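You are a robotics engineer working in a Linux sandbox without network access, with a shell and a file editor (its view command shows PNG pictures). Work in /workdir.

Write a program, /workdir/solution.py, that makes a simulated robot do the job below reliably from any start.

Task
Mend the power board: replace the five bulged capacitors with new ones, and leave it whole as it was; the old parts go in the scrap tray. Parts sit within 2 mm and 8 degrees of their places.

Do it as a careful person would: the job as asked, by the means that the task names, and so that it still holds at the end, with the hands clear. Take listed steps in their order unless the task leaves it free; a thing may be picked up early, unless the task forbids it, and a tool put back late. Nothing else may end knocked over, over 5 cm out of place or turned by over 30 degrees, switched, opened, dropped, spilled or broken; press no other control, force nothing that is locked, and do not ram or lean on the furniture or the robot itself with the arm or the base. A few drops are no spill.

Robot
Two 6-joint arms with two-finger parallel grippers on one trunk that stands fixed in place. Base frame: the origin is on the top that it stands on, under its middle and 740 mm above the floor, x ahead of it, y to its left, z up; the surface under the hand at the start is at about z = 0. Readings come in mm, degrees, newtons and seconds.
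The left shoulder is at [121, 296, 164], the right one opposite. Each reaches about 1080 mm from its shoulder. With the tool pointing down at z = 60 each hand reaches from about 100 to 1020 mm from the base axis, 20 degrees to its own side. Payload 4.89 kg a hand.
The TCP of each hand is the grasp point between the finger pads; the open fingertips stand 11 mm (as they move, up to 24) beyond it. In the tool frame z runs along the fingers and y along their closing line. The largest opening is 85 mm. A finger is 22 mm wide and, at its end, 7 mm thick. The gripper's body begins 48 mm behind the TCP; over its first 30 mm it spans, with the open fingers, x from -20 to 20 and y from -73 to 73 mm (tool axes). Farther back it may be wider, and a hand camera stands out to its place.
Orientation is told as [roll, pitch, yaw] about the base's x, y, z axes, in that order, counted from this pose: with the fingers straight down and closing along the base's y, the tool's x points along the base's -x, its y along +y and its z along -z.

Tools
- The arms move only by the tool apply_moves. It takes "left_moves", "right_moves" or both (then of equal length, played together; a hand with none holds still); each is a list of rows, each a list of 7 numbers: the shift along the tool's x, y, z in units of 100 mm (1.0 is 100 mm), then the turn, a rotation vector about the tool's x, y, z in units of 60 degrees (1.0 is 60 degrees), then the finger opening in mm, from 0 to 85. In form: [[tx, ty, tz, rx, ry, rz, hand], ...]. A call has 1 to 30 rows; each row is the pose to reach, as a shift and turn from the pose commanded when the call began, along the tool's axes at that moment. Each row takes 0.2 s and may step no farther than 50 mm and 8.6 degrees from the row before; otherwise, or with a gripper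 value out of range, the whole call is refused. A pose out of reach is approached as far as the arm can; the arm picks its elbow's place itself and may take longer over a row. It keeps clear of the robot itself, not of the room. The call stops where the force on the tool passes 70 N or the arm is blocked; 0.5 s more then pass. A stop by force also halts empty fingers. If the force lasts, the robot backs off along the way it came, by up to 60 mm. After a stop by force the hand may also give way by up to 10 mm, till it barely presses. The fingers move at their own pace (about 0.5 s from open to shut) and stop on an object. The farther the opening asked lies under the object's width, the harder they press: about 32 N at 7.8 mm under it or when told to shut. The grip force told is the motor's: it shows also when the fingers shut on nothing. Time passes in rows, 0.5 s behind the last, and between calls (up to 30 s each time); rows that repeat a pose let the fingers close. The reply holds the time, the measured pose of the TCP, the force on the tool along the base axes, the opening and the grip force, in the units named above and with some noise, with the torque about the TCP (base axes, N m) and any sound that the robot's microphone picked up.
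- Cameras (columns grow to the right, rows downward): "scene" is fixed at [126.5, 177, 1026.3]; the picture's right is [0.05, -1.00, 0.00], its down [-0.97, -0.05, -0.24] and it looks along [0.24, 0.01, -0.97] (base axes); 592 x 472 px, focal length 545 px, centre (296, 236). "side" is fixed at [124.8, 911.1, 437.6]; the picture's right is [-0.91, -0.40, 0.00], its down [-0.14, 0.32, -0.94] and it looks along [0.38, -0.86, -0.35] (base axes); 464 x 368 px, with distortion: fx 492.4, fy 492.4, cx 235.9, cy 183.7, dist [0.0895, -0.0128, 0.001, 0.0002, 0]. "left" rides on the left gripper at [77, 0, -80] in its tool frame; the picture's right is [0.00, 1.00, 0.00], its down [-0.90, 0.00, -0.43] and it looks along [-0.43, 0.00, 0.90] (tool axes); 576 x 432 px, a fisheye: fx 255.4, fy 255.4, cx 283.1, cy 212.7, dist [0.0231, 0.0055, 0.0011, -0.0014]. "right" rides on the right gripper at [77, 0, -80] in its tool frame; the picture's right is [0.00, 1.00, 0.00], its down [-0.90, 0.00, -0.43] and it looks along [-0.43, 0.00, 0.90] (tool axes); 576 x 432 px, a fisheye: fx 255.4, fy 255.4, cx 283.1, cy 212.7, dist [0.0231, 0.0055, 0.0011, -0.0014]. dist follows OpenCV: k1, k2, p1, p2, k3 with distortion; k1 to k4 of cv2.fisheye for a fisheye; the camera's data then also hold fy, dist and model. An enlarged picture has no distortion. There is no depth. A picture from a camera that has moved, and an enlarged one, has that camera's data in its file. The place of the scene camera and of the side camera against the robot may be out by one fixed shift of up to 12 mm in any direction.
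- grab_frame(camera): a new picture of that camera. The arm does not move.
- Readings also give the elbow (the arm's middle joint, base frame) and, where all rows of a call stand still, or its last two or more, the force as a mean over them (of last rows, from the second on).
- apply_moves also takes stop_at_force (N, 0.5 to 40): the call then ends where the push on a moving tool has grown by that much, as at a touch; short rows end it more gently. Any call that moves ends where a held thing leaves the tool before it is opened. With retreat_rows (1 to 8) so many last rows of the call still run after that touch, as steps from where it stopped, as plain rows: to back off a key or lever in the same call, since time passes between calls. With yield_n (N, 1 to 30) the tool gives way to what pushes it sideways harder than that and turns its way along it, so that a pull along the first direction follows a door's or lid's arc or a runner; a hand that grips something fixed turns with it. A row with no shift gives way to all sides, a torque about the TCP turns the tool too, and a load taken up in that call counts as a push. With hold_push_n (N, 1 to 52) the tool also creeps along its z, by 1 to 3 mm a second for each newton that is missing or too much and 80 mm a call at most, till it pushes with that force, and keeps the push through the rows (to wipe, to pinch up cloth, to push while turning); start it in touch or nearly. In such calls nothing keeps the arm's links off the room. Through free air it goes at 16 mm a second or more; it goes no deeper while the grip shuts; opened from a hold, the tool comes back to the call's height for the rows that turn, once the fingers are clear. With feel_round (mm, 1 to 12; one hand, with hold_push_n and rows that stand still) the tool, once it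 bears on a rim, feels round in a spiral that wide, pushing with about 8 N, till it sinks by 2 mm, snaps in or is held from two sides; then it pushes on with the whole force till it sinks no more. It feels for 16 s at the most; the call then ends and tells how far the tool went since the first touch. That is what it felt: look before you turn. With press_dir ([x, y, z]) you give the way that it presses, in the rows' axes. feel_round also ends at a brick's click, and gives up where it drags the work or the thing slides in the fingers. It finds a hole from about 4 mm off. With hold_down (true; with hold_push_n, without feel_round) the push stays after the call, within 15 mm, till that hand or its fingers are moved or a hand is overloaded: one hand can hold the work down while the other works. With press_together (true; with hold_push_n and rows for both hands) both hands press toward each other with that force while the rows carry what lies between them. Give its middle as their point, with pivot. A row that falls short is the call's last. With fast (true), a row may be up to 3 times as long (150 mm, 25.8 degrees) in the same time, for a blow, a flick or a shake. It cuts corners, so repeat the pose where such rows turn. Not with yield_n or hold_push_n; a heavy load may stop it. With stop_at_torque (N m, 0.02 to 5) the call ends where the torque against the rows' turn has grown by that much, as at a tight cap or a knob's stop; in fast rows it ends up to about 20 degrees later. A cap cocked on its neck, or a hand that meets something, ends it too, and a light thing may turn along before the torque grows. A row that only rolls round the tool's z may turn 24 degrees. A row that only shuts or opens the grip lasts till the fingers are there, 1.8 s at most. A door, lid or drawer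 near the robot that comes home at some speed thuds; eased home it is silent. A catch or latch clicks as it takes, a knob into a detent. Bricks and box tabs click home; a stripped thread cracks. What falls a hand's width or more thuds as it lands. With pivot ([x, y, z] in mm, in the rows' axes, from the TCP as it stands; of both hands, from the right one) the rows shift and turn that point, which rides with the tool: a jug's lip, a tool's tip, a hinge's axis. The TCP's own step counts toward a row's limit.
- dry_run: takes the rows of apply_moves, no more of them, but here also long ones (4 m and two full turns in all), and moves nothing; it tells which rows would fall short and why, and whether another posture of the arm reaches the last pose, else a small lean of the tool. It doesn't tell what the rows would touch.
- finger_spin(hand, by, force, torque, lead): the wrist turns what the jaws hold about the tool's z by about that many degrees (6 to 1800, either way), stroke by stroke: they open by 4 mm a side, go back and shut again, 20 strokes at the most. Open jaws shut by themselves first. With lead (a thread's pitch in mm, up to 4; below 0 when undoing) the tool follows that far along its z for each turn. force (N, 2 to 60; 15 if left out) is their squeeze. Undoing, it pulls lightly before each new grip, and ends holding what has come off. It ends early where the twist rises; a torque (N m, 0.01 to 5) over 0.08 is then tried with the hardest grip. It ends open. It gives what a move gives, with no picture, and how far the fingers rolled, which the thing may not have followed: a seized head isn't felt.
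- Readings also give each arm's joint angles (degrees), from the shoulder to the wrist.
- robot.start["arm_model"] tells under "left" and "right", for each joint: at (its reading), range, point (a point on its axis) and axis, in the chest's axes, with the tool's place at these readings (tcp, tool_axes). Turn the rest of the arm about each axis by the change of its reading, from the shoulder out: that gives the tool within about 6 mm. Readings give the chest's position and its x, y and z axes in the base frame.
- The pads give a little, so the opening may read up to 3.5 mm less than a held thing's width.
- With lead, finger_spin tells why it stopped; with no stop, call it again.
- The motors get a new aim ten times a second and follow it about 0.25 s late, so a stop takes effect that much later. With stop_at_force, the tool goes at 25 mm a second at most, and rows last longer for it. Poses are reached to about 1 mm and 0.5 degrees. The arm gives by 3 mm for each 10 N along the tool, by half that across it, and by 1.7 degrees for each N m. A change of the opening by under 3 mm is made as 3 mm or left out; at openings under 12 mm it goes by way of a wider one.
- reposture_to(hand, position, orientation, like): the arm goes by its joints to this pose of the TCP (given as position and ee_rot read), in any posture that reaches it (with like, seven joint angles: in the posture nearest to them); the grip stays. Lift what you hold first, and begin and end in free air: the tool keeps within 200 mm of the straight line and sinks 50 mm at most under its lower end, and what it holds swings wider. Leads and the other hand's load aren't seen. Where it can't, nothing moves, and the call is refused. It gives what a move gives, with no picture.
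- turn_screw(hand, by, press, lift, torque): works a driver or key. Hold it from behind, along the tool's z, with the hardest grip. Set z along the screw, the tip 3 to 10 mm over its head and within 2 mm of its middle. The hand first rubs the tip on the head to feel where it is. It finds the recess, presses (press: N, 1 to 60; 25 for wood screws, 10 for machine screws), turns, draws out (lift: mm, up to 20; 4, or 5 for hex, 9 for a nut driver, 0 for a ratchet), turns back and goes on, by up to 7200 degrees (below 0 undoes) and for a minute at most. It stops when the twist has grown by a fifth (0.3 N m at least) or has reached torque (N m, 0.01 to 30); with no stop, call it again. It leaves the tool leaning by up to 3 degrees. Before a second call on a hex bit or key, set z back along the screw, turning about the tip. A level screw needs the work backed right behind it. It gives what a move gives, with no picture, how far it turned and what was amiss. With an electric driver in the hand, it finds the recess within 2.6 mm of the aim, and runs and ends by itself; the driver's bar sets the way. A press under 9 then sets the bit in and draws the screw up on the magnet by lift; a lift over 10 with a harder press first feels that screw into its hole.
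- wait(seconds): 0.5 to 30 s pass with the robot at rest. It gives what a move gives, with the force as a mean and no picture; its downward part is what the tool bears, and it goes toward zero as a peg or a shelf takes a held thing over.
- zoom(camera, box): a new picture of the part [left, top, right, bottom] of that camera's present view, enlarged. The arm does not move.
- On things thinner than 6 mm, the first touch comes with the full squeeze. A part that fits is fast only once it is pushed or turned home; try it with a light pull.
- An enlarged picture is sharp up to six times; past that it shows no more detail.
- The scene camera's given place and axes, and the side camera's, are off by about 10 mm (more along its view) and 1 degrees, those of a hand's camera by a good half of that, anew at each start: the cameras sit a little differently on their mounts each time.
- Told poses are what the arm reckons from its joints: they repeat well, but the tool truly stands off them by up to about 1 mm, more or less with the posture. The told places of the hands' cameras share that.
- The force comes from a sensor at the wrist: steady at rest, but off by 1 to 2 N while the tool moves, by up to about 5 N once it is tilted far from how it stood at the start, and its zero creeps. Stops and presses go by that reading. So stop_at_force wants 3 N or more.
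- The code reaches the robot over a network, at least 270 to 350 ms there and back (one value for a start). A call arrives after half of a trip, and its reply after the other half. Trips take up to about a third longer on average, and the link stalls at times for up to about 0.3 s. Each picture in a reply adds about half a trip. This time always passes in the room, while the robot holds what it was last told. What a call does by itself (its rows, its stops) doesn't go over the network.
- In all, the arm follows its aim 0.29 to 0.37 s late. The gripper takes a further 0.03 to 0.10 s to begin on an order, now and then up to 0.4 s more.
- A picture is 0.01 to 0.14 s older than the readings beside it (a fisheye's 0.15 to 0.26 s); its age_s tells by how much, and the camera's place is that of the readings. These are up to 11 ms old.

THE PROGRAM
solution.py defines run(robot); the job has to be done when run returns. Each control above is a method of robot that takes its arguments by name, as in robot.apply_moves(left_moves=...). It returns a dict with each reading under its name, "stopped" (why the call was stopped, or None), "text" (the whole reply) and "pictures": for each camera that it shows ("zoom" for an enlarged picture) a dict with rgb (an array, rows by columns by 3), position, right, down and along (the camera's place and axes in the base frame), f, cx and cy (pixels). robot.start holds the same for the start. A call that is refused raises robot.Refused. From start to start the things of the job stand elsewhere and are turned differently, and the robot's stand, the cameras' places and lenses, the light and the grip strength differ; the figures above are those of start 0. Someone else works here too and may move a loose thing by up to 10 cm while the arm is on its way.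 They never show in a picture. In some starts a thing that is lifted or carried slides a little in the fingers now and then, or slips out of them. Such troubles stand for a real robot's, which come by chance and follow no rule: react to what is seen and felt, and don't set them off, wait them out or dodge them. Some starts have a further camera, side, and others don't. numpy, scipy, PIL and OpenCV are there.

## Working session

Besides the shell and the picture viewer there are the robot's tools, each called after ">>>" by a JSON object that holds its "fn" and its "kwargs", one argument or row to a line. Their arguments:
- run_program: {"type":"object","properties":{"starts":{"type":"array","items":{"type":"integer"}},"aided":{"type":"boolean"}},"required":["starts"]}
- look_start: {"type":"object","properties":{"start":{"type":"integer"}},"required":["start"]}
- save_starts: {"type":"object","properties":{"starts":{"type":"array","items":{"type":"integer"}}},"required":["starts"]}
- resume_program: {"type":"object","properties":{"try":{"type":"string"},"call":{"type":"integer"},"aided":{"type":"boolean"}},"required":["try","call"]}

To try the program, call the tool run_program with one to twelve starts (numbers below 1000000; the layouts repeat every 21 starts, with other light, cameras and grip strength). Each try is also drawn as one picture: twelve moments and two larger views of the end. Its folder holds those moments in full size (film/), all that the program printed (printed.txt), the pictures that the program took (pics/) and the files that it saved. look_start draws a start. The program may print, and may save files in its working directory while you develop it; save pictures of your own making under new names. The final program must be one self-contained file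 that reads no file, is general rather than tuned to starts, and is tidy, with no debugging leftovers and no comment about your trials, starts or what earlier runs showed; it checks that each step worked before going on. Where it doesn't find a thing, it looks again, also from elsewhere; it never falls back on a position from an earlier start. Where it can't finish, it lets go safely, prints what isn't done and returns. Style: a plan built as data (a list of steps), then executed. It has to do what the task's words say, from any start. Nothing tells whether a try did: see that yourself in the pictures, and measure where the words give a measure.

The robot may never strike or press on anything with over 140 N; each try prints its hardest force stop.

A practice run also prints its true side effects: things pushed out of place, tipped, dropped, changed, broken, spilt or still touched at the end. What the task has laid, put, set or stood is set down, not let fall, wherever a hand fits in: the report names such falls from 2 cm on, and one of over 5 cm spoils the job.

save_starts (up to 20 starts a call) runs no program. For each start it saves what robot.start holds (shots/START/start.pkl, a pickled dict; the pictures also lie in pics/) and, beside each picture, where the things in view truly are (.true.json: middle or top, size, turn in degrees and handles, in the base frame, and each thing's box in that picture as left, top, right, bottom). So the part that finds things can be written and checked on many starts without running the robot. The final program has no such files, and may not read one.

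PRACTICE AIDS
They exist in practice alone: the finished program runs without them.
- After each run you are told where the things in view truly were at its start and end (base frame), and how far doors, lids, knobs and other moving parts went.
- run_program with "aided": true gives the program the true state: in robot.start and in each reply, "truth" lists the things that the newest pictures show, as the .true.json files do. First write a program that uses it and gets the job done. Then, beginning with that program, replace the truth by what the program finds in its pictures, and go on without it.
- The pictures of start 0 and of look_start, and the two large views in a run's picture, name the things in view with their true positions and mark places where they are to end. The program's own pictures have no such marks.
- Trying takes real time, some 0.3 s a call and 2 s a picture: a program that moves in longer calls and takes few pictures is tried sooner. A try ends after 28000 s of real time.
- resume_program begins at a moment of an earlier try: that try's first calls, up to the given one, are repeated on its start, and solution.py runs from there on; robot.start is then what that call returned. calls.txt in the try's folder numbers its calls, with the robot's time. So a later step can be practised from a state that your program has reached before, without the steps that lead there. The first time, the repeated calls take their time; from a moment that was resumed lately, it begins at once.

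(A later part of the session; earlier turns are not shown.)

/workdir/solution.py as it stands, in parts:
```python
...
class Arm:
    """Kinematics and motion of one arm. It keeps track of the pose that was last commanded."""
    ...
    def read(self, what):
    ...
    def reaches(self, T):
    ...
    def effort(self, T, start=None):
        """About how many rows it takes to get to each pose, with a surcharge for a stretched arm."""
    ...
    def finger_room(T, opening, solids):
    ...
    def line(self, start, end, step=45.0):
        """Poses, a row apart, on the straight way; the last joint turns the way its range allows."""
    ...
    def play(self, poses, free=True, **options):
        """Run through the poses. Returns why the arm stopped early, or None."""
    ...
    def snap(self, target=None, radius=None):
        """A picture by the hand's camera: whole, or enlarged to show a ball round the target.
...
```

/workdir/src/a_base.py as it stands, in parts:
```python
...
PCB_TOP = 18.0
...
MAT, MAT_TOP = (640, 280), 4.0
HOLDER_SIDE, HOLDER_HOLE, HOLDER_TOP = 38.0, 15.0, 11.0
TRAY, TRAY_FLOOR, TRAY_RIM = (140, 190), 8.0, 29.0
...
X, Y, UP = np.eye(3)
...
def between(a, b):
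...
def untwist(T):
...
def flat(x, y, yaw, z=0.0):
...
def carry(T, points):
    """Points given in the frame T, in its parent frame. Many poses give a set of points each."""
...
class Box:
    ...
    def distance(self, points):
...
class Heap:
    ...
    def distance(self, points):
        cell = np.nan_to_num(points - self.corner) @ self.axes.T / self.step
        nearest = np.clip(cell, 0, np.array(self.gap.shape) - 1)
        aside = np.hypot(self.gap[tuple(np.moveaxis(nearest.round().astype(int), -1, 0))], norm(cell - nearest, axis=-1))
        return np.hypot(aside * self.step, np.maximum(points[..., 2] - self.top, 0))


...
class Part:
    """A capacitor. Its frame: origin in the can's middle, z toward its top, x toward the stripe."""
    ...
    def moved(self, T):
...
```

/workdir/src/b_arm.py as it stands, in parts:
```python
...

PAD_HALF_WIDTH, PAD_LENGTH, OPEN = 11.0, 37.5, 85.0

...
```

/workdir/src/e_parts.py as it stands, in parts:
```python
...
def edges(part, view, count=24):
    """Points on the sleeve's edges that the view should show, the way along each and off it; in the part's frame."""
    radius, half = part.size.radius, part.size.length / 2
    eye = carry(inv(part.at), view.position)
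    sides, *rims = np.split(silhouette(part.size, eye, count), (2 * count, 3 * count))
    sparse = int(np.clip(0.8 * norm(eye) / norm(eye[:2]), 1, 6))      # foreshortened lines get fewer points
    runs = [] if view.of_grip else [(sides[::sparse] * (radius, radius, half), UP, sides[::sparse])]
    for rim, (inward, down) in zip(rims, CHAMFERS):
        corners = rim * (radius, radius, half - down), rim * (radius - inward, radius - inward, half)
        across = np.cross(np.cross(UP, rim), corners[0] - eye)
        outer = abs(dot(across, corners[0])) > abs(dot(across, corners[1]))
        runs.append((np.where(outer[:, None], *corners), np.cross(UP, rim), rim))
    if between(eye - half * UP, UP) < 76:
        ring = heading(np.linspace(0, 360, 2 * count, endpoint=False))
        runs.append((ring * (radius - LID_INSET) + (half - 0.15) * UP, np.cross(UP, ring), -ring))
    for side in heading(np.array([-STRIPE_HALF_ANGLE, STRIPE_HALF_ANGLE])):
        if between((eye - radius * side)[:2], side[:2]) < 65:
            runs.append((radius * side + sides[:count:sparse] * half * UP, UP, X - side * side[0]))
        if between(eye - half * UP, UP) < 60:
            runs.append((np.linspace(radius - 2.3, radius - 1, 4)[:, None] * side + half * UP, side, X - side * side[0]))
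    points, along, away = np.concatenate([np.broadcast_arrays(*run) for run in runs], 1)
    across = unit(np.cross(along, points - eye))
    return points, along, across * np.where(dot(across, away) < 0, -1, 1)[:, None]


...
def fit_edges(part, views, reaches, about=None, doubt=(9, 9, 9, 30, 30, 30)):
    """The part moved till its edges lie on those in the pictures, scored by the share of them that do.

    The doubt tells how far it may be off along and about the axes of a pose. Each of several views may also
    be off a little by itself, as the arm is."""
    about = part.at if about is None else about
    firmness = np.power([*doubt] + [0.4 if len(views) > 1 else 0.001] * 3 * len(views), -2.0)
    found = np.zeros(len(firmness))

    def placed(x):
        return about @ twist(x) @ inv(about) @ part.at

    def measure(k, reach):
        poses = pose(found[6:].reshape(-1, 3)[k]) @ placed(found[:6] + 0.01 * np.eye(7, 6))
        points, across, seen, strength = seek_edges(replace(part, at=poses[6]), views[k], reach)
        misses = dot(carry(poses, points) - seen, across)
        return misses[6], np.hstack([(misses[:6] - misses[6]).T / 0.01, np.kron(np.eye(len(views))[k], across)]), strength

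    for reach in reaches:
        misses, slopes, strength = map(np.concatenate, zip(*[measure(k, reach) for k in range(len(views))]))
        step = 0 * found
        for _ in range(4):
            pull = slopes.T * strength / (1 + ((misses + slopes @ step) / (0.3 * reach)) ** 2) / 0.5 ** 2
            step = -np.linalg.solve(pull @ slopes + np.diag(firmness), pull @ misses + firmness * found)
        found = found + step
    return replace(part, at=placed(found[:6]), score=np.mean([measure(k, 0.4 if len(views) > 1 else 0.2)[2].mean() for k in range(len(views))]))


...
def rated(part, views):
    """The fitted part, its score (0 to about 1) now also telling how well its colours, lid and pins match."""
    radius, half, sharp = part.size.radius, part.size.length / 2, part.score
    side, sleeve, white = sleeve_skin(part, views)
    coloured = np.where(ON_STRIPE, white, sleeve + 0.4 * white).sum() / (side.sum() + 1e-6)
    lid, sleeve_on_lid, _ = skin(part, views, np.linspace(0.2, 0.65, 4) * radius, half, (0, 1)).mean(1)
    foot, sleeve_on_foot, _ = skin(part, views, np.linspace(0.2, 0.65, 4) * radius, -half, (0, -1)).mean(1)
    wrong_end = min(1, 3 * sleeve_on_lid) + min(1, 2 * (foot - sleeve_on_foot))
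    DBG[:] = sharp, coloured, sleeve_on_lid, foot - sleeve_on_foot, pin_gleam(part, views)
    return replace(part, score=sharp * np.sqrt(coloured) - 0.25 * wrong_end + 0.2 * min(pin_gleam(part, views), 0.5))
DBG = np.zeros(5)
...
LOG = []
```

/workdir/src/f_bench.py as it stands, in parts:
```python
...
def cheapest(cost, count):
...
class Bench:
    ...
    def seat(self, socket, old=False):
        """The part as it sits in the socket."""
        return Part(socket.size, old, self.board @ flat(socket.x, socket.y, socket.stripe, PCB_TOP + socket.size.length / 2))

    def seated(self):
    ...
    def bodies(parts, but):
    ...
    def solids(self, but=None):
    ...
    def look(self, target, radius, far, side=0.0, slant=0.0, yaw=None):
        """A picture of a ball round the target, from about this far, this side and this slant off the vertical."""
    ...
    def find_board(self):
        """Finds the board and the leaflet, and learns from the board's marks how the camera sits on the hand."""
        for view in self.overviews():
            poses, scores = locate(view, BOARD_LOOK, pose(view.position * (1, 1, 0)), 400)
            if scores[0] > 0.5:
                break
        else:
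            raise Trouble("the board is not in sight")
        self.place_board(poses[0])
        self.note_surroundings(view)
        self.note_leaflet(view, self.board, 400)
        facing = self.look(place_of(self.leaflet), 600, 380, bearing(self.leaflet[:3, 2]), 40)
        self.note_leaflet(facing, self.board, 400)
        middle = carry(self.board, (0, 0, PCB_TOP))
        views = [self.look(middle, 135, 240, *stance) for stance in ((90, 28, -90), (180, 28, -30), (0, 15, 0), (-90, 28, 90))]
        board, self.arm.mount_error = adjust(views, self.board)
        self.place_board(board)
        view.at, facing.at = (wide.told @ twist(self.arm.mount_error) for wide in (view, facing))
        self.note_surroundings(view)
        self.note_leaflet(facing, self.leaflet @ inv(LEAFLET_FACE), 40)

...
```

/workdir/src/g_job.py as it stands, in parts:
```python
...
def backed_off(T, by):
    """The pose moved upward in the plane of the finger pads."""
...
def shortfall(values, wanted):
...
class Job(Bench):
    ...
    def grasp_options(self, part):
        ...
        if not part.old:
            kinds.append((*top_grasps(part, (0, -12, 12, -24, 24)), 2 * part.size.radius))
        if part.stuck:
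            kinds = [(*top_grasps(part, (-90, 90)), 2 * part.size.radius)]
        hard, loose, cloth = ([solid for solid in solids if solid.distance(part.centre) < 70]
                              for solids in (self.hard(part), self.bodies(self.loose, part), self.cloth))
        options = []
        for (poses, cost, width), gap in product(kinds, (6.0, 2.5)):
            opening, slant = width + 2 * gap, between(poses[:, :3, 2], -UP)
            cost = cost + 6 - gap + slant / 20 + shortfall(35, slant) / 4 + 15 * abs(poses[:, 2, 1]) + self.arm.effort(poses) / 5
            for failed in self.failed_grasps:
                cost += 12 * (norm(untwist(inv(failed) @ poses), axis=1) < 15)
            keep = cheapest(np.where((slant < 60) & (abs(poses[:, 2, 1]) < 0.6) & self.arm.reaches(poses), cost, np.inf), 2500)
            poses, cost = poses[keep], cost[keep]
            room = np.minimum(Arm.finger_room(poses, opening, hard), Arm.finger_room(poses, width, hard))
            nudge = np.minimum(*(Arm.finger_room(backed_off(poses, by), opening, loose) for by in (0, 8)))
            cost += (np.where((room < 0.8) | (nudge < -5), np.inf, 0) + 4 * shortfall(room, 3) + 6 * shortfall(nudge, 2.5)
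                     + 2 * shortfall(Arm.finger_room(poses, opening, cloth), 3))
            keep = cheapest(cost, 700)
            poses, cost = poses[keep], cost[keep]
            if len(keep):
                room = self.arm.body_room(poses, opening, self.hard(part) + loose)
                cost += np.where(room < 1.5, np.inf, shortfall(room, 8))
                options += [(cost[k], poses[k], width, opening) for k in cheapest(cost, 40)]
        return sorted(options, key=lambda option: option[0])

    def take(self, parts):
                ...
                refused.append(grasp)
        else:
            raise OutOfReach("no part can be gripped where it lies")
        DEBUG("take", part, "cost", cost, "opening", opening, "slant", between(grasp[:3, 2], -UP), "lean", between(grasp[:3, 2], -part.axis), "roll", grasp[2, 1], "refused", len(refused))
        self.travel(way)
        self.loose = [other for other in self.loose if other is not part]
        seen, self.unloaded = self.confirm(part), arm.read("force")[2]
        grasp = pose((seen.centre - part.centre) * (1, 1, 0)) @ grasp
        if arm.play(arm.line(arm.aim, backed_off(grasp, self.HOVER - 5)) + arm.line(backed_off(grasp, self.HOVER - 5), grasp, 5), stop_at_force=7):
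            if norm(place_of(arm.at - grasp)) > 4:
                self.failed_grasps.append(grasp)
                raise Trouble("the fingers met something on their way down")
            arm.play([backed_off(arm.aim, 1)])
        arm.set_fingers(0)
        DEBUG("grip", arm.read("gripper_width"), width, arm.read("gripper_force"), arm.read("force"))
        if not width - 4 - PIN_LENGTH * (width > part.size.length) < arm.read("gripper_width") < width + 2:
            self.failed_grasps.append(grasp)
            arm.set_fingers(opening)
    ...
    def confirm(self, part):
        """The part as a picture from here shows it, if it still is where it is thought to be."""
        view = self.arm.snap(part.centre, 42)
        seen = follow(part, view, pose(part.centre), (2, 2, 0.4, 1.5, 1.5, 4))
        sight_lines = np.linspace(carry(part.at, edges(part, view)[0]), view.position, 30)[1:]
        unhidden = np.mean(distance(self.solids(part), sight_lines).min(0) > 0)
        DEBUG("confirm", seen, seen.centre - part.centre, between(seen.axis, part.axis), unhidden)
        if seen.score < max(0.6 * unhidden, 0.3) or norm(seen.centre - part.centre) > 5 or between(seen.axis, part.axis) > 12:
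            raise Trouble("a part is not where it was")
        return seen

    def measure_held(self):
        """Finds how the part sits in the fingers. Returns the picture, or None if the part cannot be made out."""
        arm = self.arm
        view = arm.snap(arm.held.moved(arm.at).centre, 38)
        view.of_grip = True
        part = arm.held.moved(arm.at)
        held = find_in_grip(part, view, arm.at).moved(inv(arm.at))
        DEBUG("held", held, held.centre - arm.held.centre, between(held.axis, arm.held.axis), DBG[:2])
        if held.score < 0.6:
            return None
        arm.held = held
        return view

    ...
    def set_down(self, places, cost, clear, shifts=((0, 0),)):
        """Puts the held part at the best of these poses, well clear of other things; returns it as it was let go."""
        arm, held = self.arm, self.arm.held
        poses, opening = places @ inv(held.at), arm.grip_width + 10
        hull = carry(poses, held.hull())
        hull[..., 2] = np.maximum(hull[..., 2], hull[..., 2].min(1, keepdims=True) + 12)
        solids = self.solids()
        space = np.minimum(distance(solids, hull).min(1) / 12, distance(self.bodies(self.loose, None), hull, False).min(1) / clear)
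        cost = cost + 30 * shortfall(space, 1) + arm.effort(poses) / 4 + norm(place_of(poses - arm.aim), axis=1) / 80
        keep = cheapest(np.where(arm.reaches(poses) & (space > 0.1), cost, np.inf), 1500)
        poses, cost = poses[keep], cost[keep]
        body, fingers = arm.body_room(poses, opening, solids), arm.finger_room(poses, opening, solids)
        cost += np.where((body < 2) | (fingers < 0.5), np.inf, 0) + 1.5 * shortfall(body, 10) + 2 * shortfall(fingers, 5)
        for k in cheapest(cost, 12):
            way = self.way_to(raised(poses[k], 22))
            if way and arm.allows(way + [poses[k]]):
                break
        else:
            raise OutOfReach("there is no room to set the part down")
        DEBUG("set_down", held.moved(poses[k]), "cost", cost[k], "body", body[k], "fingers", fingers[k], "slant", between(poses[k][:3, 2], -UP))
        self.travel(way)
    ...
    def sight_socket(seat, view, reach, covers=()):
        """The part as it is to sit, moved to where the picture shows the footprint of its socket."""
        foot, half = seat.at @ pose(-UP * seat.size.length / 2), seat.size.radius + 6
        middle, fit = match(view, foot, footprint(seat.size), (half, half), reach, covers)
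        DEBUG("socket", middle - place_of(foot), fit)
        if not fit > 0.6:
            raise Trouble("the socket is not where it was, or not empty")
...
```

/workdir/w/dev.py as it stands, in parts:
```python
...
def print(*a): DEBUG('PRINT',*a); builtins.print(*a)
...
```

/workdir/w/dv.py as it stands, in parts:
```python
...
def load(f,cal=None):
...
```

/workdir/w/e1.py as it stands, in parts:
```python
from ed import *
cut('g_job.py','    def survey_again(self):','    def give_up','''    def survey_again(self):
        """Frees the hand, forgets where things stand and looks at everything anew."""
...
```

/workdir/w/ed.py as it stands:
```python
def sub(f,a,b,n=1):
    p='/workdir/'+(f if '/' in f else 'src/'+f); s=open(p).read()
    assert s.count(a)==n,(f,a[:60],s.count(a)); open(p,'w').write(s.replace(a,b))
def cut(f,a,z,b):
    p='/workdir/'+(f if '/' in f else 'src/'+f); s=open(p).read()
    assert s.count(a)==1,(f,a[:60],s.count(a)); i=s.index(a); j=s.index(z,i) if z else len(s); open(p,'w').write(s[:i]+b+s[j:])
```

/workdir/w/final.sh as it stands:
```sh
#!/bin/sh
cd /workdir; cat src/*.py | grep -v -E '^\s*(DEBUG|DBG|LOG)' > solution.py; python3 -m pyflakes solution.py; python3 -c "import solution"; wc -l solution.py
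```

```bash
cd /workdir/w && cat > t.py <<'EOF'
from ed import *
sub('a_base.py','''        aside = np.hypot(self.gap[tuple(np.moveaxis(nearest.round().astype(int), -1, 0))], norm(cell - nearest, axis=-1))
''','''        row, column = np.moveaxis(nearest.round().astype(int), -1, 0)
        aside = np.hypot(self.gap[row, column], norm(cell - nearest, axis=-1))
''')
cut('e_parts.py','''        if between((eye - radius * side)[:2], side[:2]) < 65:''','''    points, along, away =''','''        inward = X - side * side[0]
        if between((eye - radius * side)[:2], side[:2]) < 65:
            runs.append((radius * side + sides[:count:sparse] * half * UP, UP, inward))
        if between(eye - half * UP, UP) < 60:
            runs.append((np.linspace(radius - 2.3, radius - 1, 4)[:, None] * side + half * UP, side, inward))
''')
sub('e_parts.py','''        return misses[6], np.hstack([(misses[:6] - misses[6]).T / 0.01, np.kron(np.eye(len(views))[k], across)]), strength
''','''        slopes = np.hstack([(misses[:6] - misses[6]).T / 0.01, np.kron(np.eye(len(views))[k], across)])
        return misses[6], slopes, strength
''')
sub('e_parts.py','''    return replace(part, at=placed(found[:6]), score=np.mean([measure(k, 0.4 if len(views) > 1 else 0.2)[2].mean() for k in range(len(views))]))
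''','''    shares = [measure(k, 0.4 if len(views) > 1 else 0.2)[2].mean() for k in range(len(views))]
    return replace(part, at=placed(found[:6]), score=np.mean(shares))
''')
sub('f_bench.py','''        return Part(socket.size, old, self.board @ flat(socket.x, socket.y, socket.stripe, PCB_TOP + socket.size.length / 2))
''','''        height = PCB_TOP + socket.size.length / 2
        return Part(socket.size, old, self.board @ flat(socket.x, socket.y, socket.stripe, height))
''')
sub('f_bench.py','''        middle = carry(self.board, (0, 0, PCB_TOP))
        views = [self.look(middle, 135, 240, *stance) for stance in ((90, 28, -90), (180, 28, -30), (0, 15, 0), (-90, 28, 90))]
''','''        views = [self.look(carry(self.board, (0, 0, PCB_TOP)), 135, 240, side, slant, yaw)
                 for side, slant, yaw in ((90, 28, -90), (180, 28, -30), (0, 15, 0), (-90, 28, 90))]
''')
cut('g_job.py','''            opening, slant = width + 2 * gap''','''            poses, cost = poses[keep], cost[keep]
            room = np.minimum(Arm''','''            opening, slant, canted = width + 2 * gap, between(poses[:, :3, 2], -UP), abs(poses[:, 2, 1])
            cost = cost + 6 - gap + slant / 20 + shortfall(35, slant) / 4 + 15 * canted + self.arm.effort(poses) / 5
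            for failed in self.failed_grasps:
                cost += 12 * (norm(untwist(inv(failed) @ poses), axis=1) < 15)
            keep = cheapest(np.where((slant < 60) & (canted < 0.6) & self.arm.reaches(poses), cost, np.inf), 2500)
''')
cut('g_job.py','''            cost += (np.where((room < 0.8)''','''            keep = cheapest(cost, 700)''','''            cost += np.where((room < 0.8) | (nudge < -5), np.inf, 4 * shortfall(room, 3) + 6 * shortfall(nudge, 2.5))
            cost += 2 * shortfall(Arm.finger_room(poses, opening, cloth), 3)
''')
sub('g_job.py','''        if arm.play(arm.line(arm.aim, backed_off(grasp, self.HOVER - 5)) + arm.line(backed_off(grasp, self.HOVER - 5), grasp, 5), stop_at_force=7):
''','''        over = backed_off(grasp, self.HOVER - 5)
        if arm.play(arm.line(arm.aim, over) + arm.line(over, grasp, 5), stop_at_force=7):
''')
sub('g_job.py','''        if seen.score < max(0.6 * unhidden, 0.3) or norm(seen.centre - part.centre) > 5 or between(seen.axis, part.axis) > 12:
''','''        moved = norm(seen.centre - part.centre) > 5 or between(seen.axis, part.axis) > 12
        if moved or seen.score < max(0.6 * unhidden, 0.3):
''')
sub('g_job.py','''        solids = self.solids()
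        space = np.minimum(distance(solids, hull).min(1) / 12, distance(self.bodies(self.loose, None), hull, False).min(1) / clear)
''','''        solids, loose = self.solids(), self.bodies(self.loose, None)
        space = np.minimum(distance(solids, hull) / 12, distance(loose, hull, False) / clear).min(1)
''')
sub('g_job.py','''np.inf, 0) + 1.5 * shortfall(body, 10) + 2 * shortfall(fingers, 5)''','''np.inf, 1.5 * shortfall(body, 10) + 2 * shortfall(fingers, 5))''')
sub('g_job.py','if not fit > 0.6:','if not 0.6 < fit <= 1:')
sub('g_job.py','''        part = arm.held.moved(arm.at)
        held = find_in_grip''','''        held = find_in_grip''')
sub('g_job.py','''        view = arm.snap(arm.held.moved(arm.at).centre, 38)
''','''        part = arm.held.moved(arm.at)
        view = arm.snap(part.centre, 38)
''')
EOF
python3 t.py; cd ..; sed -i 's/ python3 -m pyflakes solution.py;//' w/final.sh; sh w/final.sh; awk 'length>120' solution.py; python3 - <<'EOF'
import ast,re,collections
s=open('/workdir/solution.py').read(); t=ast.parse(s)
words=collections.Counter(re.findall(r'\w+',s))
names=set()
for n in ast.walk(t):
    if isinstance(n,(ast.FunctionDef,ast.ClassDef)): names.add(n.name)
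    if isinstance(n,ast.Name) and isinstance(n.ctx,ast.Store): names.add(n.id)
    if isinstance(n,ast.Attribute) and isinstance(n.ctx,ast.Store): names.add(n.attr)
    if isinstance(n,ast.alias): names.add(n.asname or n.name)
used={n.id for n in ast.walk(t) if isinstance(n,ast.Name) and isinstance(n.ctx,ast.Load)}|{n.attr for n in ast.walk(t) if isinstance(n,ast.Attribute) and isinstance(n.ctx,ast.Load)}
print('unused',names-used)
for f in ast.walk(t):
    if isinstance(f,ast.FunctionDef):
        st={n.id for n in ast.walk(f) if isinstance(n,ast.Name) and isinstance(n.ctx,ast.Store)}|{a.arg for a in f.args.args}
        ld={n.id for n in ast.walk(f) if isinstance(n,ast.Name) and isinstance(n.ctx,ast.Load)}
        if st-ld-{'_','self'}: print(f.name,st-ld)
import builtins
args={a.arg for n in ast.walk(t) if isinstance(n,ast.arguments) for a in n.args+[x for x in (n.vararg,n.kwarg) if x]}
print('undefined',{n.id for n in ast.walk(t) if isinstance(n,ast.Name)}-names-args-set(dir(builtins)))
print(re.findall(r'\n\n\n\n.{0,30}',s), re.findall(r'DEBUG|DBG|LOG|truth|open\(',s))
EOF
```

```text
1637 solution.py
unused {'_', 'PAD_LENGTH', 'HOLDER_HOLE'}
rated {'lid', '_'}
undefined {'trouble'}
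[] []
```

```bash
cd /workdir/w && cat > t.py <<'EOF'
from ed import *
sub('b_arm.py','PAD_HALF_WIDTH, PAD_LENGTH, OPEN = 11.0, 37.5, 85.0','PAD_HALF_WIDTH, OPEN = 11.0, 85.0')
sub('a_base.py','HOLDER_SIDE, HOLDER_HOLE, HOLDER_TOP = 38.0, 15.0, 11.0','HOLDER_SIDE, HOLDER_TOP = 38.0, 11.0')
sub('e_parts.py','    lid, sleeve_on_lid, _ =','    _, sleeve_on_lid, _ =')
EOF
python3 t.py; cd ..; sh w/final.sh; python3 - <<'EOF'
import glob,pickle,numpy as np,collections
c=collections.Counter()
for f in glob.glob('/workdir/shots/*/start.pkl'):
    s=pickle.load(open(f,'rb')); p=s['pictures']['right']; c[(p.get('model'),p['rgb'].shape,round(p['f'],-1))]+=1
print(c)
EOF
cp solution.py w/final_v1.py
```

```text
1637 solution.py
Counter({('fisheye', (432, 576, 3), 260.0): 30})
```

>>> {"fn": "run_program", "kwargs": {
  "starts": [105,106,107,108,109,110,111,112,113,114,115]
}}

```text
start 105: the program ran to its end; ended at 837 s after 434 calls; force stops 0; side effects: none; picture: runs/032_start105/film.png
truly, at the start (base frame, mm): new capacitor middle [509.0, 140.0, 15.0], turned 70.0 degrees; new capacitor middle [456.0, 261.0, 19.0], turned -14.0 degrees; new capacitor middle [434.0, 331.0, 15.0], turned 39.0 degrees; new capacitor middle [300.0, 370.0, 11.0], turned -112.0 degrees; new capacitor middle [365.0, 376.0, 11.0], turned -41.0 degrees; bulged capacitor middle [382.0, 58.0, 35.0], turned -90.0 degrees; bulged capacitor middle [322.0, 58.0, 35.0], turned -90.0 degrees; bulged capacitor middle [390.0, -2.0, 30.0], turned -90.0 degrees; bulged capacitor middle [342.0, -2.0, 30.0], turned -90.0 degrees; bulged capacitor middle [312.0, -48.0, 30.0], turned -90.0 degrees; scrap top [350.0, -186.0, 8.0], turned -90.0 degrees; recap leaflet middle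 [637.0, 44.0, 133.0], turned -91.0 degrees; power board middle [350.0, 36.0, 37.0], turned -90.0 degrees; recap kit mat middle [350.0, 36.0, 6.0], turned -90.0 degrees; scrap tray middle [350.0, -186.0, 17.0], turned -90.0 degrees; microfibre cloth middle [335.0, 512.0, 15.0], its own corners [[419.0, 480.0, 9.0], [357.0, 535.0, 1.0], [215.0, 560.0, 1.0], [357.0, 409.0, 1.0]], 26% lying open
truly, at the end (base frame, mm): new capacitor middle [323.0, 59.0, 35.0], turned -90.0 degrees; new capacitor middle [383.0, 59.0, 35.0], turned -90.0 degrees; new capacitor middle [392.0, -1.0, 30.0], turned -90.0 degrees; new capacitor middle [344.0, -1.0, 30.0], turned -90.0 degrees; new capacitor middle [314.0, -47.0, 30.0], turned -90.0 degrees; bulged capacitor middle [329.0, -151.0, 23.0], turned 0.0 degrees; bulged capacitor middle [386.0, -159.0, 23.0], turned -150.0 degrees; bulged capacitor middle [314.0, -221.0, 19.0], turned -60.0 degrees; bulged capacitor middle [285.0, -165.0, 19.0], turned -150.0 degrees; bulged capacitor middle [417.0, -208.0, 19.0], turned 149.0 degrees; scrap top [351.0, -185.0, 8.0], turned -90.0 degrees; power board middle [351.0, 37.0, 37.0], turned -90.0 degrees; recap kit mat middle [351.0, 37.0, 6.0], turned -90.0 degrees; recap leaflet middle [637.0, 44.0, 133.0], turned -91.0 degrees; scrap tray middle [351.0, -185.0, 17.0], turned -90.0 degrees
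All five capacitors are replaced.

start 106: the program ran to its end; ended at 895 s after 474 calls; force stops 0; side effects: none; picture: runs/032_start106/film.png
truly, at the start (base frame, mm): new capacitor middle [514.0, 155.0, 15.0], turned 55.0 degrees; new capacitor middle [482.0, 291.0, 19.0], turned -89.0 degrees; new capacitor middle [419.0, 190.0, 18.0], turned 180.0 degrees; new capacitor middle [259.0, 207.0, 15.0], turned 92.0 degrees; new capacitor middle [347.0, 247.0, 24.0], turned 0.0 degrees; bulged capacitor middle [382.0, 8.0, 35.0], turned -90.0 degrees; bulged capacitor middle [322.0, 8.0, 35.0], turned -90.0 degrees; bulged capacitor middle [390.0, -52.0, 30.0], turned -90.0 degrees; bulged capacitor middle [342.0, -52.0, 30.0], turned -90.0 degrees; bulged capacitor middle [312.0, -98.0, 30.0], turned -90.0 degrees; scrap top [350.0, -236.0, 8.0], turned -90.0 degrees; recap leaflet middle [634.0, 2.0, 133.0], turned -92.0 degrees; power board middle [350.0, -14.0, 37.0], turned -90.0 degrees; scrap tray middle [350.0, -236.0, 17.0], turned -90.0 degrees; recap kit mat middle [350.0, -14.0, 6.0], turned -90.0 degrees; microfibre cloth middle [335.0, 462.0, 15.0], its own corners [[419.0, 430.0, 9.0], [357.0, 485.0, 1.0], [215.0, 510.0, 1.0], [356.0, 359.0, 1.0]], 26% lying open
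truly, at the end (base frame, mm): new capacitor middle [323.0, 9.0, 35.0], turned -90.0 degrees; new capacitor middle [383.0, 9.0, 35.0], turned -90.0 degrees; new capacitor middle [343.0, -51.0, 30.0], turned -90.0 degrees; new capacitor middle [313.0, -97.0, 30.0], turned -90.0 degrees; new capacitor middle [391.0, -51.0, 30.0], turned -90.0 degrees; bulged capacitor middle [351.0, -257.0, 23.0], turned -180.0 degrees; bulged capacitor middle [401.0, -243.0, 23.0], turned 180.0 degrees; bulged capacitor middle [372.0, -197.0, 19.0], turned -120.0 degrees; bulged capacitor middle [301.0, -221.0, 19.0], turned -90.0 degrees; bulged capacitor middle [288.0, -271.0, 19.0], turned -60.0 degrees; scrap top [351.0, -235.0, 8.0], turned -90.0 degrees; power board middle [351.0, -13.0, 37.0], turned -90.0 degrees; recap kit mat middle [351.0, -13.0, 6.0], turned -90.0 degrees; recap leaflet middle [634.0, 2.0, 133.0], turned -92.0 degrees; scrap tray middle [351.0, -235.0, 17.0], turned -90.0 degrees
fit a new C4: a part is not where it was
All five capacitors are replaced.

start 107: the program ran to its end; ended at 843 s after 440 calls; force stops 0; side effects: none; picture: runs/032_start107/film.png
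truly, at the start (base frame, mm): new capacitor middle [491.0, -14.0, 19.0], turned 39.0 degrees; new capacitor middle [265.0, 90.0, 19.0], turned 103.0 degrees; new capacitor middle [473.0, 224.0, 15.0], turned -81.0 degrees; new capacitor middle [321.0, 243.0, 15.0], turned -141.0 degrees; new capacitor middle [362.0, 253.0, 15.0], turned 91.0 degrees; bulged capacitor middle [382.0, -42.0, 35.0], turned -90.0 degrees; bulged capacitor middle [322.0, -42.0, 35.0], turned -90.0 degrees; bulged capacitor middle [390.0, -102.0, 30.0], turned -90.0 degrees; bulged capacitor middle [342.0, -102.0, 30.0], turned -90.0 degrees; bulged capacitor middle [312.0, -148.0, 30.0], turned -90.0 degrees; scrap top [350.0, -286.0, 8.0], turned -90.0 degrees; recap leaflet middle [611.0, -159.0, 133.0], turned -89.0 degrees; scrap tray middle [350.0, -286.0, 17.0], turned -90.0 degrees; microfibre cloth middle [335.0, 412.0, 15.0], its own corners [[419.0, 380.0, 9.0], [357.0, 435.0, 1.0], [215.0, 460.0, 1.0], [357.0, 309.0, 1.0]], 26% lying open; power board middle [350.0, -64.0, 37.0], turned -90.0 degrees; recap kit mat middle [350.0, -64.0, 6.0], turned -90.0 degrees
truly, at the end (base frame, mm): new capacitor middle [323.0, -41.0, 35.0], turned -90.0 degrees; new capacitor middle [383.0, -41.0, 35.0], turned -90.0 degrees; new capacitor middle [313.0, -147.0, 30.0], turned -90.0 degrees; new capacitor middle [392.0, -101.0, 30.0], turned -90.0 degrees; new capacitor middle [344.0, -101.0, 30.0], turned -90.0 degrees; bulged capacitor middle [352.0, -262.0, 23.0], turned 1.0 degrees; bulged capacitor middle [386.0, -312.0, 23.0], turned -30.0 degrees; bulged capacitor middle [412.0, -262.0, 19.0], turned 150.0 degrees; bulged capacitor middle [296.0, -262.0, 19.0], turned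 -150.0 degrees; bulged capacitor middle [303.0, -324.0, 19.0], turned 120.0 degrees; scrap top [351.0, -285.0, 8.0], turned -90.0 degrees; power board middle [351.0, -63.0, 37.0], turned -90.0 degrees; recap kit mat middle [351.0, -63.0, 6.0], turned -90.0 degrees; recap leaflet middle [611.0, -159.0, 133.0], turned -89.0 degrees; scrap tray middle [351.0, -285.0, 17.0], turned -90.0 degrees; microfibre cloth middle [335.0, 412.0, 15.0], its own corners [[419.0, 380.0, 9.0], [357.0, 435.0, 1.0], [215.0, 460.0, 1.0], [357.0, 309.0, 1.0]], 26% lying open
All five capacitors are replaced.

start 108: the program ran to its end; ended at 816 s after 451 calls; force stops 0; side effects: none; picture: runs/032_start108/film.png
truly, at the start (base frame, mm): new capacitor middle [513.0, -23.0, 15.0], turned 0.0 degrees; new capacitor middle [288.0, 202.0, 22.0], turned -7.0 degrees; new capacitor middle [259.0, 121.0, 15.0], turned 142.0 degrees; new capacitor middle [238.0, 243.0, 15.0], turned 101.0 degrees; new capacitor middle [295.0, 282.0, 15.0], turned -4.0 degrees; bulged capacitor middle [382.0, 8.0, 35.0], turned -90.0 degrees; bulged capacitor middle [322.0, 8.0, 35.0], turned -90.0 degrees; bulged capacitor middle [390.0, -52.0, 30.0], turned -90.0 degrees; bulged capacitor middle [342.0, -52.0, 30.0], turned -90.0 degrees; bulged capacitor middle [312.0, -98.0, 30.0], turned -90.0 degrees; scrap top [350.0, -236.0, 8.0], turned -90.0 degrees; recap leaflet middle [625.0, -28.0, 133.0], turned -89.0 degrees; microfibre cloth middle [335.0, 462.0, 15.0], its own corners [[419.0, 430.0, 9.0], [357.0, 485.0, 1.0], [215.0, 510.0, 1.0], [357.0, 359.0, 1.0]], 26% lying open; scrap tray middle [350.0, -236.0, 17.0], turned -90.0 degrees; power board middle [350.0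, -14.0, 37.0], turned -90.0 degrees; recap kit mat middle [350.0, -14.0, 6.0], turned -90.0 degrees
truly, at the end (base frame, mm): new capacitor middle [323.0, 9.0, 35.0], turned -90.0 degrees; new capacitor middle [383.0, 9.0, 35.0], turned -90.0 degrees; new capacitor middle [344.0, -51.0, 30.0], turned -90.0 degrees; new capacitor middle [392.0, -51.0, 30.0], turned -90.0 degrees; new capacitor middle [314.0, -97.0, 30.0], turned -90.0 degrees; bulged capacitor middle [380.0, -260.0, 23.0], turned -180.0 degrees; bulged capacitor middle [329.0, -256.0, 23.0], turned 180.0 degrees; bulged capacitor middle [361.0, -209.0, 19.0], turned -180.0 degrees; bulged capacitor middle [410.0, -214.0, 19.0], turned -90.0 degrees; bulged capacitor middle [289.0, -220.0, 19.0], turned -150.0 degrees; scrap top [351.0, -235.0, 8.0], turned -90.0 degrees; power board middle [351.0, -13.0, 37.0], turned -90.0 degrees; recap kit mat middle [351.0, -13.0, 6.0], turned -90.0 degrees; recap leaflet middle [625.0, -28.0, 133.0], turned -89.0 degrees; scrap tray middle [351.0, -235.0, 17.0], turned -90.0 degrees
All five capacitors are replaced.

start 109: the program ran to its end; ended at 976 s after 538 calls; force stops 0; side effects: none; picture: runs/032_start109/film.png
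truly, at the start (base frame, mm): new capacitor middle [399.0, 15.0, 19.0], turned -175.0 degrees; new capacitor middle [151.0, 240.0, 23.0], turned 171.0 degrees; new capacitor middle [341.0, 298.0, 15.0], turned 122.0 degrees; new capacitor middle [298.0, 382.0, 15.0], turned 125.0 degrees; new capacitor middle [279.0, 442.0, 11.0], turned -35.0 degrees; bulged capacitor middle [332.0, 108.0, 35.0], turned -90.0 degrees; bulged capacitor middle [272.0, 108.0, 35.0], turned -90.0 degrees; bulged capacitor middle [340.0, 48.0, 30.0], turned -90.0 degrees; bulged capacitor middle [292.0, 48.0, 30.0], turned -90.0 degrees; bulged capacitor middle [262.0, 2.0, 30.0], turned -90.0 degrees; scrap top [300.0, -136.0, 8.0], turned -90.0 degrees; recap leaflet middle [563.0, 54.0, 133.0], turned -91.0 degrees; microfibre cloth middle [285.0, 562.0, 15.0], its own corners [[369.0, 530.0, 9.0], [307.0, 585.0, 1.0], [165.0, 610.0, 1.0], [306.0, 459.0, 1.0]], 26% lying open; power board middle [300.0, 86.0, 37.0], turned -90.0 degrees; recap kit mat middle [300.0, 86.0, 6.0], turned -90.0 degrees; scrap tray middle [300.0, -136.0, 17.0], turned -90.0 degrees
truly, at the end (base frame, mm): new capacitor middle [273.0, 110.0, 35.0], turned -90.0 degrees; new capacitor middle [333.0, 110.0, 35.0], turned -90.0 degrees; new capacitor middle [341.0, 49.0, 30.0], turned -90.0 degrees; new capacitor middle [263.0, 3.0, 30.0], turned -90.0 degrees; new capacitor middle [293.0, 49.0, 30.0], turned -90.0 degrees; bulged capacitor middle [244.0, -135.0, 23.0], turned -30.0 degrees; bulged capacitor middle [322.0, -146.0, 23.0], turned -120.0 degrees; bulged capacitor middle [324.0, -99.0, 19.0], turned -120.0 degrees; bulged capacitor middle [253.0, -98.0, 19.0], turned -120.0 degrees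; bulged capacitor middle [240.0, -174.0, 19.0], turned -60.0 degrees; scrap top [301.0, -135.0, 8.0], turned -90.0 degrees; power board middle [301.0, 87.0, 37.0], turned -90.0 degrees; recap kit mat middle [301.0, 87.0, 6.0], turned -90.0 degrees; recap leaflet middle [563.0, 54.0, 133.0], turned -91.0 degrees; scrap tray middle [301.0, -135.0, 17.0], turned -90.0 degrees
fit a new C1: the part and its stripe cannot be made out in the fingers
fit a new C1: the part and its stripe cannot be made out in the fingers
fit a new C5: the part met something on its way down
fit a new C5: the part met something on its way down
All five capacitors are replaced.

start 110: the program ran to its end; ended at 847 s after 452 calls; force stops 0; side effects: none; picture: runs/032_start110/film.png
truly, at the start (base frame, mm): new capacitor middle [462.0, 247.0, 19.0], turned 74.0 degrees; new capacitor middle [251.0, 223.0, 19.0], turned -21.0 degrees; new capacitor middle [509.0, 308.0, 11.0], turned 112.0 degrees; new capacitor middle [235.0, 431.0, 11.0], turned -22.0 degrees; new capacitor middle [264.0, 344.0, 20.0], turned 170.0 degrees; bulged capacitor middle [382.0, 108.0, 35.0], turned -90.0 degrees; bulged capacitor middle [322.0, 108.0, 35.0], turned -90.0 degrees; bulged capacitor middle [390.0, 48.0, 30.0], turned -90.0 degrees; bulged capacitor middle [342.0, 48.0, 30.0], turned -90.0 degrees; bulged capacitor middle [312.0, 2.0, 30.0], turned -90.0 degrees; scrap top [350.0, -136.0, 8.0], turned -90.0 degrees; power board middle [350.0, 86.0, 37.0], turned -90.0 degrees; recap leaflet middle [627.0, 45.0, 133.0], turned -92.0 degrees; recap kit mat middle [350.0, 86.0, 6.0], turned -90.0 degrees; scrap tray middle [350.0, -136.0, 17.0], turned -90.0 degrees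; microfibre cloth middle [335.0, 562.0, 15.0], its own corners [[419.0, 530.0, 9.0], [357.0, 585.0, 1.0], [215.0, 610.0, 1.0], [357.0, 459.0, 1.0]], 26% lying open
truly, at the end (base frame, mm): new capacitor middle [323.0, 110.0, 35.0], turned -90.0 degrees; new capacitor middle [383.0, 110.0, 35.0], turned -90.0 degrees; new capacitor middle [343.0, 49.0, 30.0], turned -90.0 degrees; new capacitor middle [313.0, 3.0, 30.0], turned -90.0 degrees; new capacitor middle [391.0, 49.0, 30.0], turned -90.0 degrees; bulged capacitor middle [341.0, -127.0, 23.0], turned -120.0 degrees; bulged capacitor middle [380.0, -158.0, 23.0], turned -29.0 degrees; bulged capacitor middle [410.0, -110.0, 19.0], turned 150.0 degrees; bulged capacitor middle [298.0, -167.0, 19.0], turned -60.0 degrees; bulged capacitor middle [289.0, -98.0, 19.0], turned -120.0 degrees; scrap top [351.0, -135.0, 8.0], turned -90.0 degrees; power board middle [351.0, 87.0, 37.0], turned -90.0 degrees; recap kit mat middle [351.0, 87.0, 6.0], turned -90.0 degrees; scrap tray middle [351.0, -135.0, 17.0], turned -90.0 degrees; recap leaflet middle [627.0, 45.0, 133.0], turned -92.0 degrees
All five capacitors are replaced.

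start 111: the program ran to its end; ended at 783 s after 409 calls; force stops 0; side effects: none; picture: runs/032_start111/film.png
truly, at the start (base frame, mm): new capacitor middle [509.0, 38.0, 15.0], turned -130.0 degrees; new capacitor middle [279.0, 142.0, 19.0], turned 132.0 degrees; new capacitor middle [503.0, 273.0, 13.0], turned -5.0 degrees; new capacitor middle [337.0, 273.0, 15.0], turned -148.0 degrees; new capacitor middle [277.0, 205.0, 15.0], turned 79.0 degrees; bulged capacitor middle [382.0, 8.0, 35.0], turned -90.0 degrees; bulged capacitor middle [322.0, 8.0, 35.0], turned -90.0 degrees; bulged capacitor middle [390.0, -52.0, 30.0], turned -90.0 degrees; bulged capacitor middle [342.0, -52.0, 30.0], turned -90.0 degrees; bulged capacitor middle [312.0, -98.0, 30.0], turned -90.0 degrees; scrap top [350.0, -236.0, 8.0], turned -90.0 degrees; recap leaflet middle [633.0, -73.0, 133.0], turned -92.0 degrees; scrap tray middle [350.0, -236.0, 17.0], turned -90.0 degrees; power board middle [350.0, -14.0, 37.0], turned -90.0 degrees; recap kit mat middle [350.0, -14.0, 6.0], turned -90.0 degrees; microfibre cloth middle [335.0, 462.0, 15.0], its own corners [[419.0, 430.0, 9.0], [357.0, 485.0, 1.0], [215.0, 510.0, 1.0], [357.0, 359.0, 1.0]], 26% lying open
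truly, at the end (base frame, mm): new capacitor middle [323.0, 9.0, 35.0], turned -90.0 degrees; new capacitor middle [383.0, 9.0, 35.0], turned -90.0 degrees; new capacitor middle [314.0, -97.0, 30.0], turned -90.0 degrees; new capacitor middle [392.0, -51.0, 30.0], turned -90.0 degrees; new capacitor middle [344.0, -51.0, 30.0], turned -90.0 degrees; bulged capacitor middle [347.0, -222.0, 23.0], turned -150.0 degrees; bulged capacitor middle [300.0, -261.0, 23.0], turned -91.0 degrees; bulged capacitor middle [291.0, -209.0, 19.0], turned 151.0 degrees; bulged capacitor middle [411.0, -213.0, 19.0], turned 30.0 degrees; bulged capacitor middle [400.0, -273.0, 19.0], turned -120.0 degrees; scrap top [351.0, -235.0, 8.0], turned -90.0 degrees; power board middle [351.0, -13.0, 37.0], turned -90.0 degrees; recap kit mat middle [351.0, -13.0, 6.0], turned -90.0 degrees; recap leaflet middle [633.0, -73.0, 133.0], turned -92.0 degrees; scrap tray middle [351.0, -235.0, 17.0], turned -90.0 degrees
All five capacitors are replaced.

start 112: the program ran to its end; ended at 806 s after 441 calls; force stops 0; side effects: none; picture: runs/032_start112/film.png
truly, at the start (base frame, mm): new capacitor middle [454.0, 188.0, 19.0], turned -6.0 degrees; new capacitor middle [187.0, 202.0, 15.0], turned -19.0 degrees; new capacitor middle [409.0, 374.0, 11.0], turned 128.0 degrees; new capacitor middle [259.0, 325.0, 15.0], turned -118.0 degrees; new capacitor middle [324.0, 351.0, 15.0], turned 165.0 degrees; bulged capacitor middle [382.0, 58.0, 35.0], turned -90.0 degrees; bulged capacitor middle [322.0, 58.0, 35.0], turned -90.0 degrees; bulged capacitor middle [390.0, -2.0, 30.0], turned -90.0 degrees; bulged capacitor middle [342.0, -2.0, 30.0], turned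 -90.0 degrees; bulged capacitor middle [312.0, -48.0, 30.0], turned -90.0 degrees; scrap top [350.0, -186.0, 8.0], turned -90.0 degrees; recap leaflet middle [619.0, -60.0, 133.0], turned -91.0 degrees; microfibre cloth middle [335.0, 512.0, 15.0], its own corners [[419.0, 480.0, 9.0], [357.0, 535.0, 1.0], [215.0, 560.0, 1.0], [357.0, 409.0, 1.0]], 26% lying open; power board middle [350.0, 36.0, 37.0], turned -90.0 degrees; scrap tray middle [350.0, -186.0, 17.0], turned -90.0 degrees; recap kit mat middle [350.0, 36.0, 6.0], turned -90.0 degrees
truly, at the end (base frame, mm): new capacitor middle [323.0, 59.0, 35.0], turned -90.0 degrees; new capacitor middle [383.0, 60.0, 35.0], turned -90.0 degrees; new capacitor middle [314.0, -47.0, 30.0], turned -90.0 degrees; new capacitor middle [344.0, -1.0, 30.0], turned -90.0 degrees; new capacitor middle [392.0, -1.0, 30.0], turned -90.0 degrees; bulged capacitor middle [354.0, -218.0, 23.0], turned -60.0 degrees; bulged capacitor middle [386.0, -159.0, 23.0], turned -150.0 degrees; bulged capacitor middle [299.0, -163.0, 19.0], turned -90.0 degrees; bulged capacitor middle [293.0, -211.0, 19.0], turned -150.0 degrees; bulged capacitor middle [418.0, -210.0, 19.0], turned 151.0 degrees; scrap top [351.0, -185.0, 8.0], turned -90.0 degrees; power board middle [351.0, 37.0, 37.0], turned -90.0 degrees; recap kit mat middle [351.0, 37.0, 6.0], turned -90.0 degrees; scrap tray middle [351.0, -185.0, 17.0], turned -90.0 degrees; recap leaflet middle [619.0, -60.0, 133.0], turned -91.0 degrees
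All five capacitors are replaced.

start 113: the program ran to its end; ended at 797 s after 439 calls; force stops 0; side effects: none; picture: runs/032_start113/film.png
truly, at the start (base frame, mm): new capacitor middle [427.0, 236.0, 19.0], turned -23.0 degrees; new capacitor middle [398.0, 411.0, 23.0], turned 106.0 degrees; new capacitor middle [135.0, 265.0, 11.0], turned 118.0 degrees; new capacitor middle [232.0, 454.0, 11.0], turned -68.0 degrees; new capacitor middle [186.0, 298.0, 15.0], turned 32.0 degrees; bulged capacitor middle [332.0, 108.0, 35.0], turned -90.0 degrees; bulged capacitor middle [272.0, 108.0, 35.0], turned -90.0 degrees; bulged capacitor middle [340.0, 48.0, 30.0], turned -90.0 degrees; bulged capacitor middle [292.0, 48.0, 30.0], turned -90.0 degrees; bulged capacitor middle [262.0, 2.0, 30.0], turned -90.0 degrees; scrap top [300.0, -136.0, 8.0], turned -90.0 degrees; recap leaflet middle [573.0, 71.0, 133.0], turned -90.0 degrees; power board middle [300.0, 86.0, 37.0], turned -90.0 degrees; recap kit mat middle [300.0, 86.0, 6.0], turned -90.0 degrees; microfibre cloth middle [285.0, 562.0, 15.0], its own corners [[369.0, 530.0, 9.0], [307.0, 585.0, 1.0], [165.0, 610.0, 1.0], [307.0, 459.0, 1.0]], 26% lying open; scrap tray middle [300.0, -136.0, 17.0], turned -90.0 degrees
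truly, at the end (base frame, mm): new capacitor middle [273.0, 110.0, 35.0], turned -90.0 degrees; new capacitor middle [333.0, 110.0, 35.0], turned -90.0 degrees; new capacitor middle [341.0, 49.0, 30.0], turned -90.0 degrees; new capacitor middle [263.0, 3.0, 30.0], turned -90.0 degrees; new capacitor middle [293.0, 49.0, 30.0], turned -90.0 degrees; bulged capacitor middle [281.0, -116.0, 23.0], turned 90.0 degrees; bulged capacitor middle [322.0, -146.0, 23.0], turned -120.0 degrees; bulged capacitor middle [321.0, -97.0, 19.0], turned -119.0 degrees; bulged capacitor middle [262.0, -167.0, 19.0], turned -59.0 degrees; bulged capacitor middle [240.0, -108.0, 19.0], turned -151.0 degrees; scrap top [301.0, -135.0, 8.0], turned -90.0 degrees; power board middle [301.0, 87.0, 37.0], turned -90.0 degrees; recap kit mat middle [301.0, 87.0, 6.0], turned -90.0 degrees; recap leaflet middle [573.0, 71.0, 133.0], turned -90.0 degrees; scrap tray middle [301.0, -135.0, 17.0], turned -90.0 degrees
All five capacitors are replaced.

start 114: the program ran to its end; ended at 933 s after 509 calls; force stops 0; side effects: none; picture: runs/032_start114/film.png
truly, at the start (base frame, mm): new capacitor middle [452.0, 142.0, 19.0], turned 83.0 degrees; new capacitor middle [179.0, 321.0, 15.0], turned -59.0 degrees; new capacitor middle [190.0, 196.0, 11.0], turned 72.0 degrees; new capacitor middle [218.0, 320.0, 15.0], turned -38.0 degrees; new capacitor middle [310.0, 298.0, 22.0], turned -89.0 degrees; bulged capacitor middle [382.0, 58.0, 35.0], turned -90.0 degrees; bulged capacitor middle [322.0, 58.0, 35.0], turned -90.0 degrees; bulged capacitor middle [390.0, -2.0, 30.0], turned -90.0 degrees; bulged capacitor middle [342.0, -2.0, 30.0], turned -90.0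 degrees; bulged capacitor middle [312.0, -48.0, 30.0], turned -90.0 degrees; scrap top [350.0, -186.0, 8.0], turned -90.0 degrees; recap leaflet middle [639.0, 60.0, 133.0], turned -90.0 degrees; power board middle [350.0, 36.0, 37.0], turned -90.0 degrees; recap kit mat middle [350.0, 36.0, 6.0], turned -90.0 degrees; scrap tray middle [350.0, -186.0, 17.0], turned -90.0 degrees
truly, at the end (base frame, mm): new capacitor middle [383.0, 59.0, 35.0], turned -90.0 degrees; new capacitor middle [323.0, 59.0, 35.0], turned -90.0 degrees; new capacitor middle [392.0, -1.0, 30.0], turned -90.0 degrees; new capacitor middle [314.0, -47.0, 30.0], turned -90.0 degrees; new capacitor middle [344.0, -1.0, 30.0], turned -90.0 degrees; bulged capacitor middle [315.0, -214.0, 23.0], turned -149.0 degrees; bulged capacitor middle [394.0, -214.0, 23.0], turned -30.0 degrees; bulged capacitor middle [350.0, -158.0, 19.0], turned 180.0 degrees; bulged capacitor middle [411.0, -161.0, 19.0], turned -90.0 degrees; bulged capacitor middle [289.0, -172.0, 19.0], turned -150.0 degrees; scrap top [351.0, -185.0, 8.0], turned -90.0 degrees; power board middle [351.0, 37.0, 37.0], turned -90.0 degrees; recap kit mat middle [351.0, 37.0, 6.0], turned -90.0 degrees; scrap tray middle [351.0, -185.0, 17.0], turned -90.0 degrees; recap leaflet middle [639.0, 60.0, 133.0], turned -90.0 degrees
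fit a new C1: the part met something on its way down
All five capacitors are replaced.

start 115: the program ran to its end; ended at 959 s after 513 calls; force stops 0; side effects: none; picture: runs/032_start115/film.png
truly, at the start (base frame, mm): new capacitor middle [509.0, 220.0, 15.0], turned -51.0 degrees; new capacitor middle [511.0, 280.0, 15.0], turned -113.0 degrees; new capacitor middle [226.0, 292.0, 15.0], turned 75.0 degrees; new capacitor middle [325.0, 200.0, 15.0], turned -170.0 degrees; new capacitor middle [316.0, 259.0, 20.0], turned -15.0 degrees; bulged capacitor middle [382.0, 8.0, 35.0], turned -90.0 degrees; bulged capacitor middle [322.0, 8.0, 35.0], turned -90.0 degrees; bulged capacitor middle [390.0, -52.0, 30.0], turned -90.0 degrees; bulged capacitor middle [342.0, -52.0, 30.0], turned -90.0 degrees; bulged capacitor middle [312.0, -98.0, 30.0], turned -90.0 degrees; scrap top [350.0, -236.0, 8.0], turned -90.0 degrees; recap leaflet middle [639.0, 10.0, 133.0], turned -90.0 degrees; power board middle [350.0, -14.0, 37.0], turned -90.0 degrees; recap kit mat middle [350.0, -14.0, 6.0], turned -90.0 degrees; scrap tray middle [350.0, -236.0, 17.0], turned -90.0 degrees; microfibre cloth middle [335.0, 462.0, 15.0], its own corners [[419.0, 430.0, 9.0], [357.0, 485.0, 1.0], [215.0, 510.0, 1.0], [357.0, 359.0, 1.0]], 26% lying open
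truly, at the end (base frame, mm): new capacitor middle [323.0, 9.0, 35.0], turned -90.0 degrees; new capacitor middle [383.0, 9.0, 35.0], turned -90.0 degrees; new capacitor middle [313.0, -97.0, 30.0], turned -90.0 degrees; new capacitor middle [343.0, -51.0, 30.0], turned -90.0 degrees; new capacitor middle [391.0, -51.0, 30.0], turned -90.0 degrees; bulged capacitor middle [336.0, -195.0, 23.0], turned -82.0 degrees; bulged capacitor middle [384.0, -222.0, 23.0], turned -151.0 degrees; bulged capacitor middle [292.0, -214.0, 19.0], turned -150.0 degrees; bulged capacitor middle [413.0, -212.0, 19.0], turned -91.0 degrees; bulged capacitor middle [300.0, -273.0, 19.0], turned 120.0 degrees; scrap top [351.0, -235.0, 8.0], turned -90.0 degrees; power board middle [351.0, -13.0, 37.0], turned -90.0 degrees; recap kit mat middle [351.0, -13.0, 6.0], turned -90.0 degrees; recap leaflet middle [639.0, 10.0, 133.0], turned -90.0 degrees; scrap tray middle [351.0, -235.0, 17.0], turned -90.0 degrees
fit a new C4: a part is not where it was
fit a new C4: a part is not where it was
All five capacitors are replaced.
```

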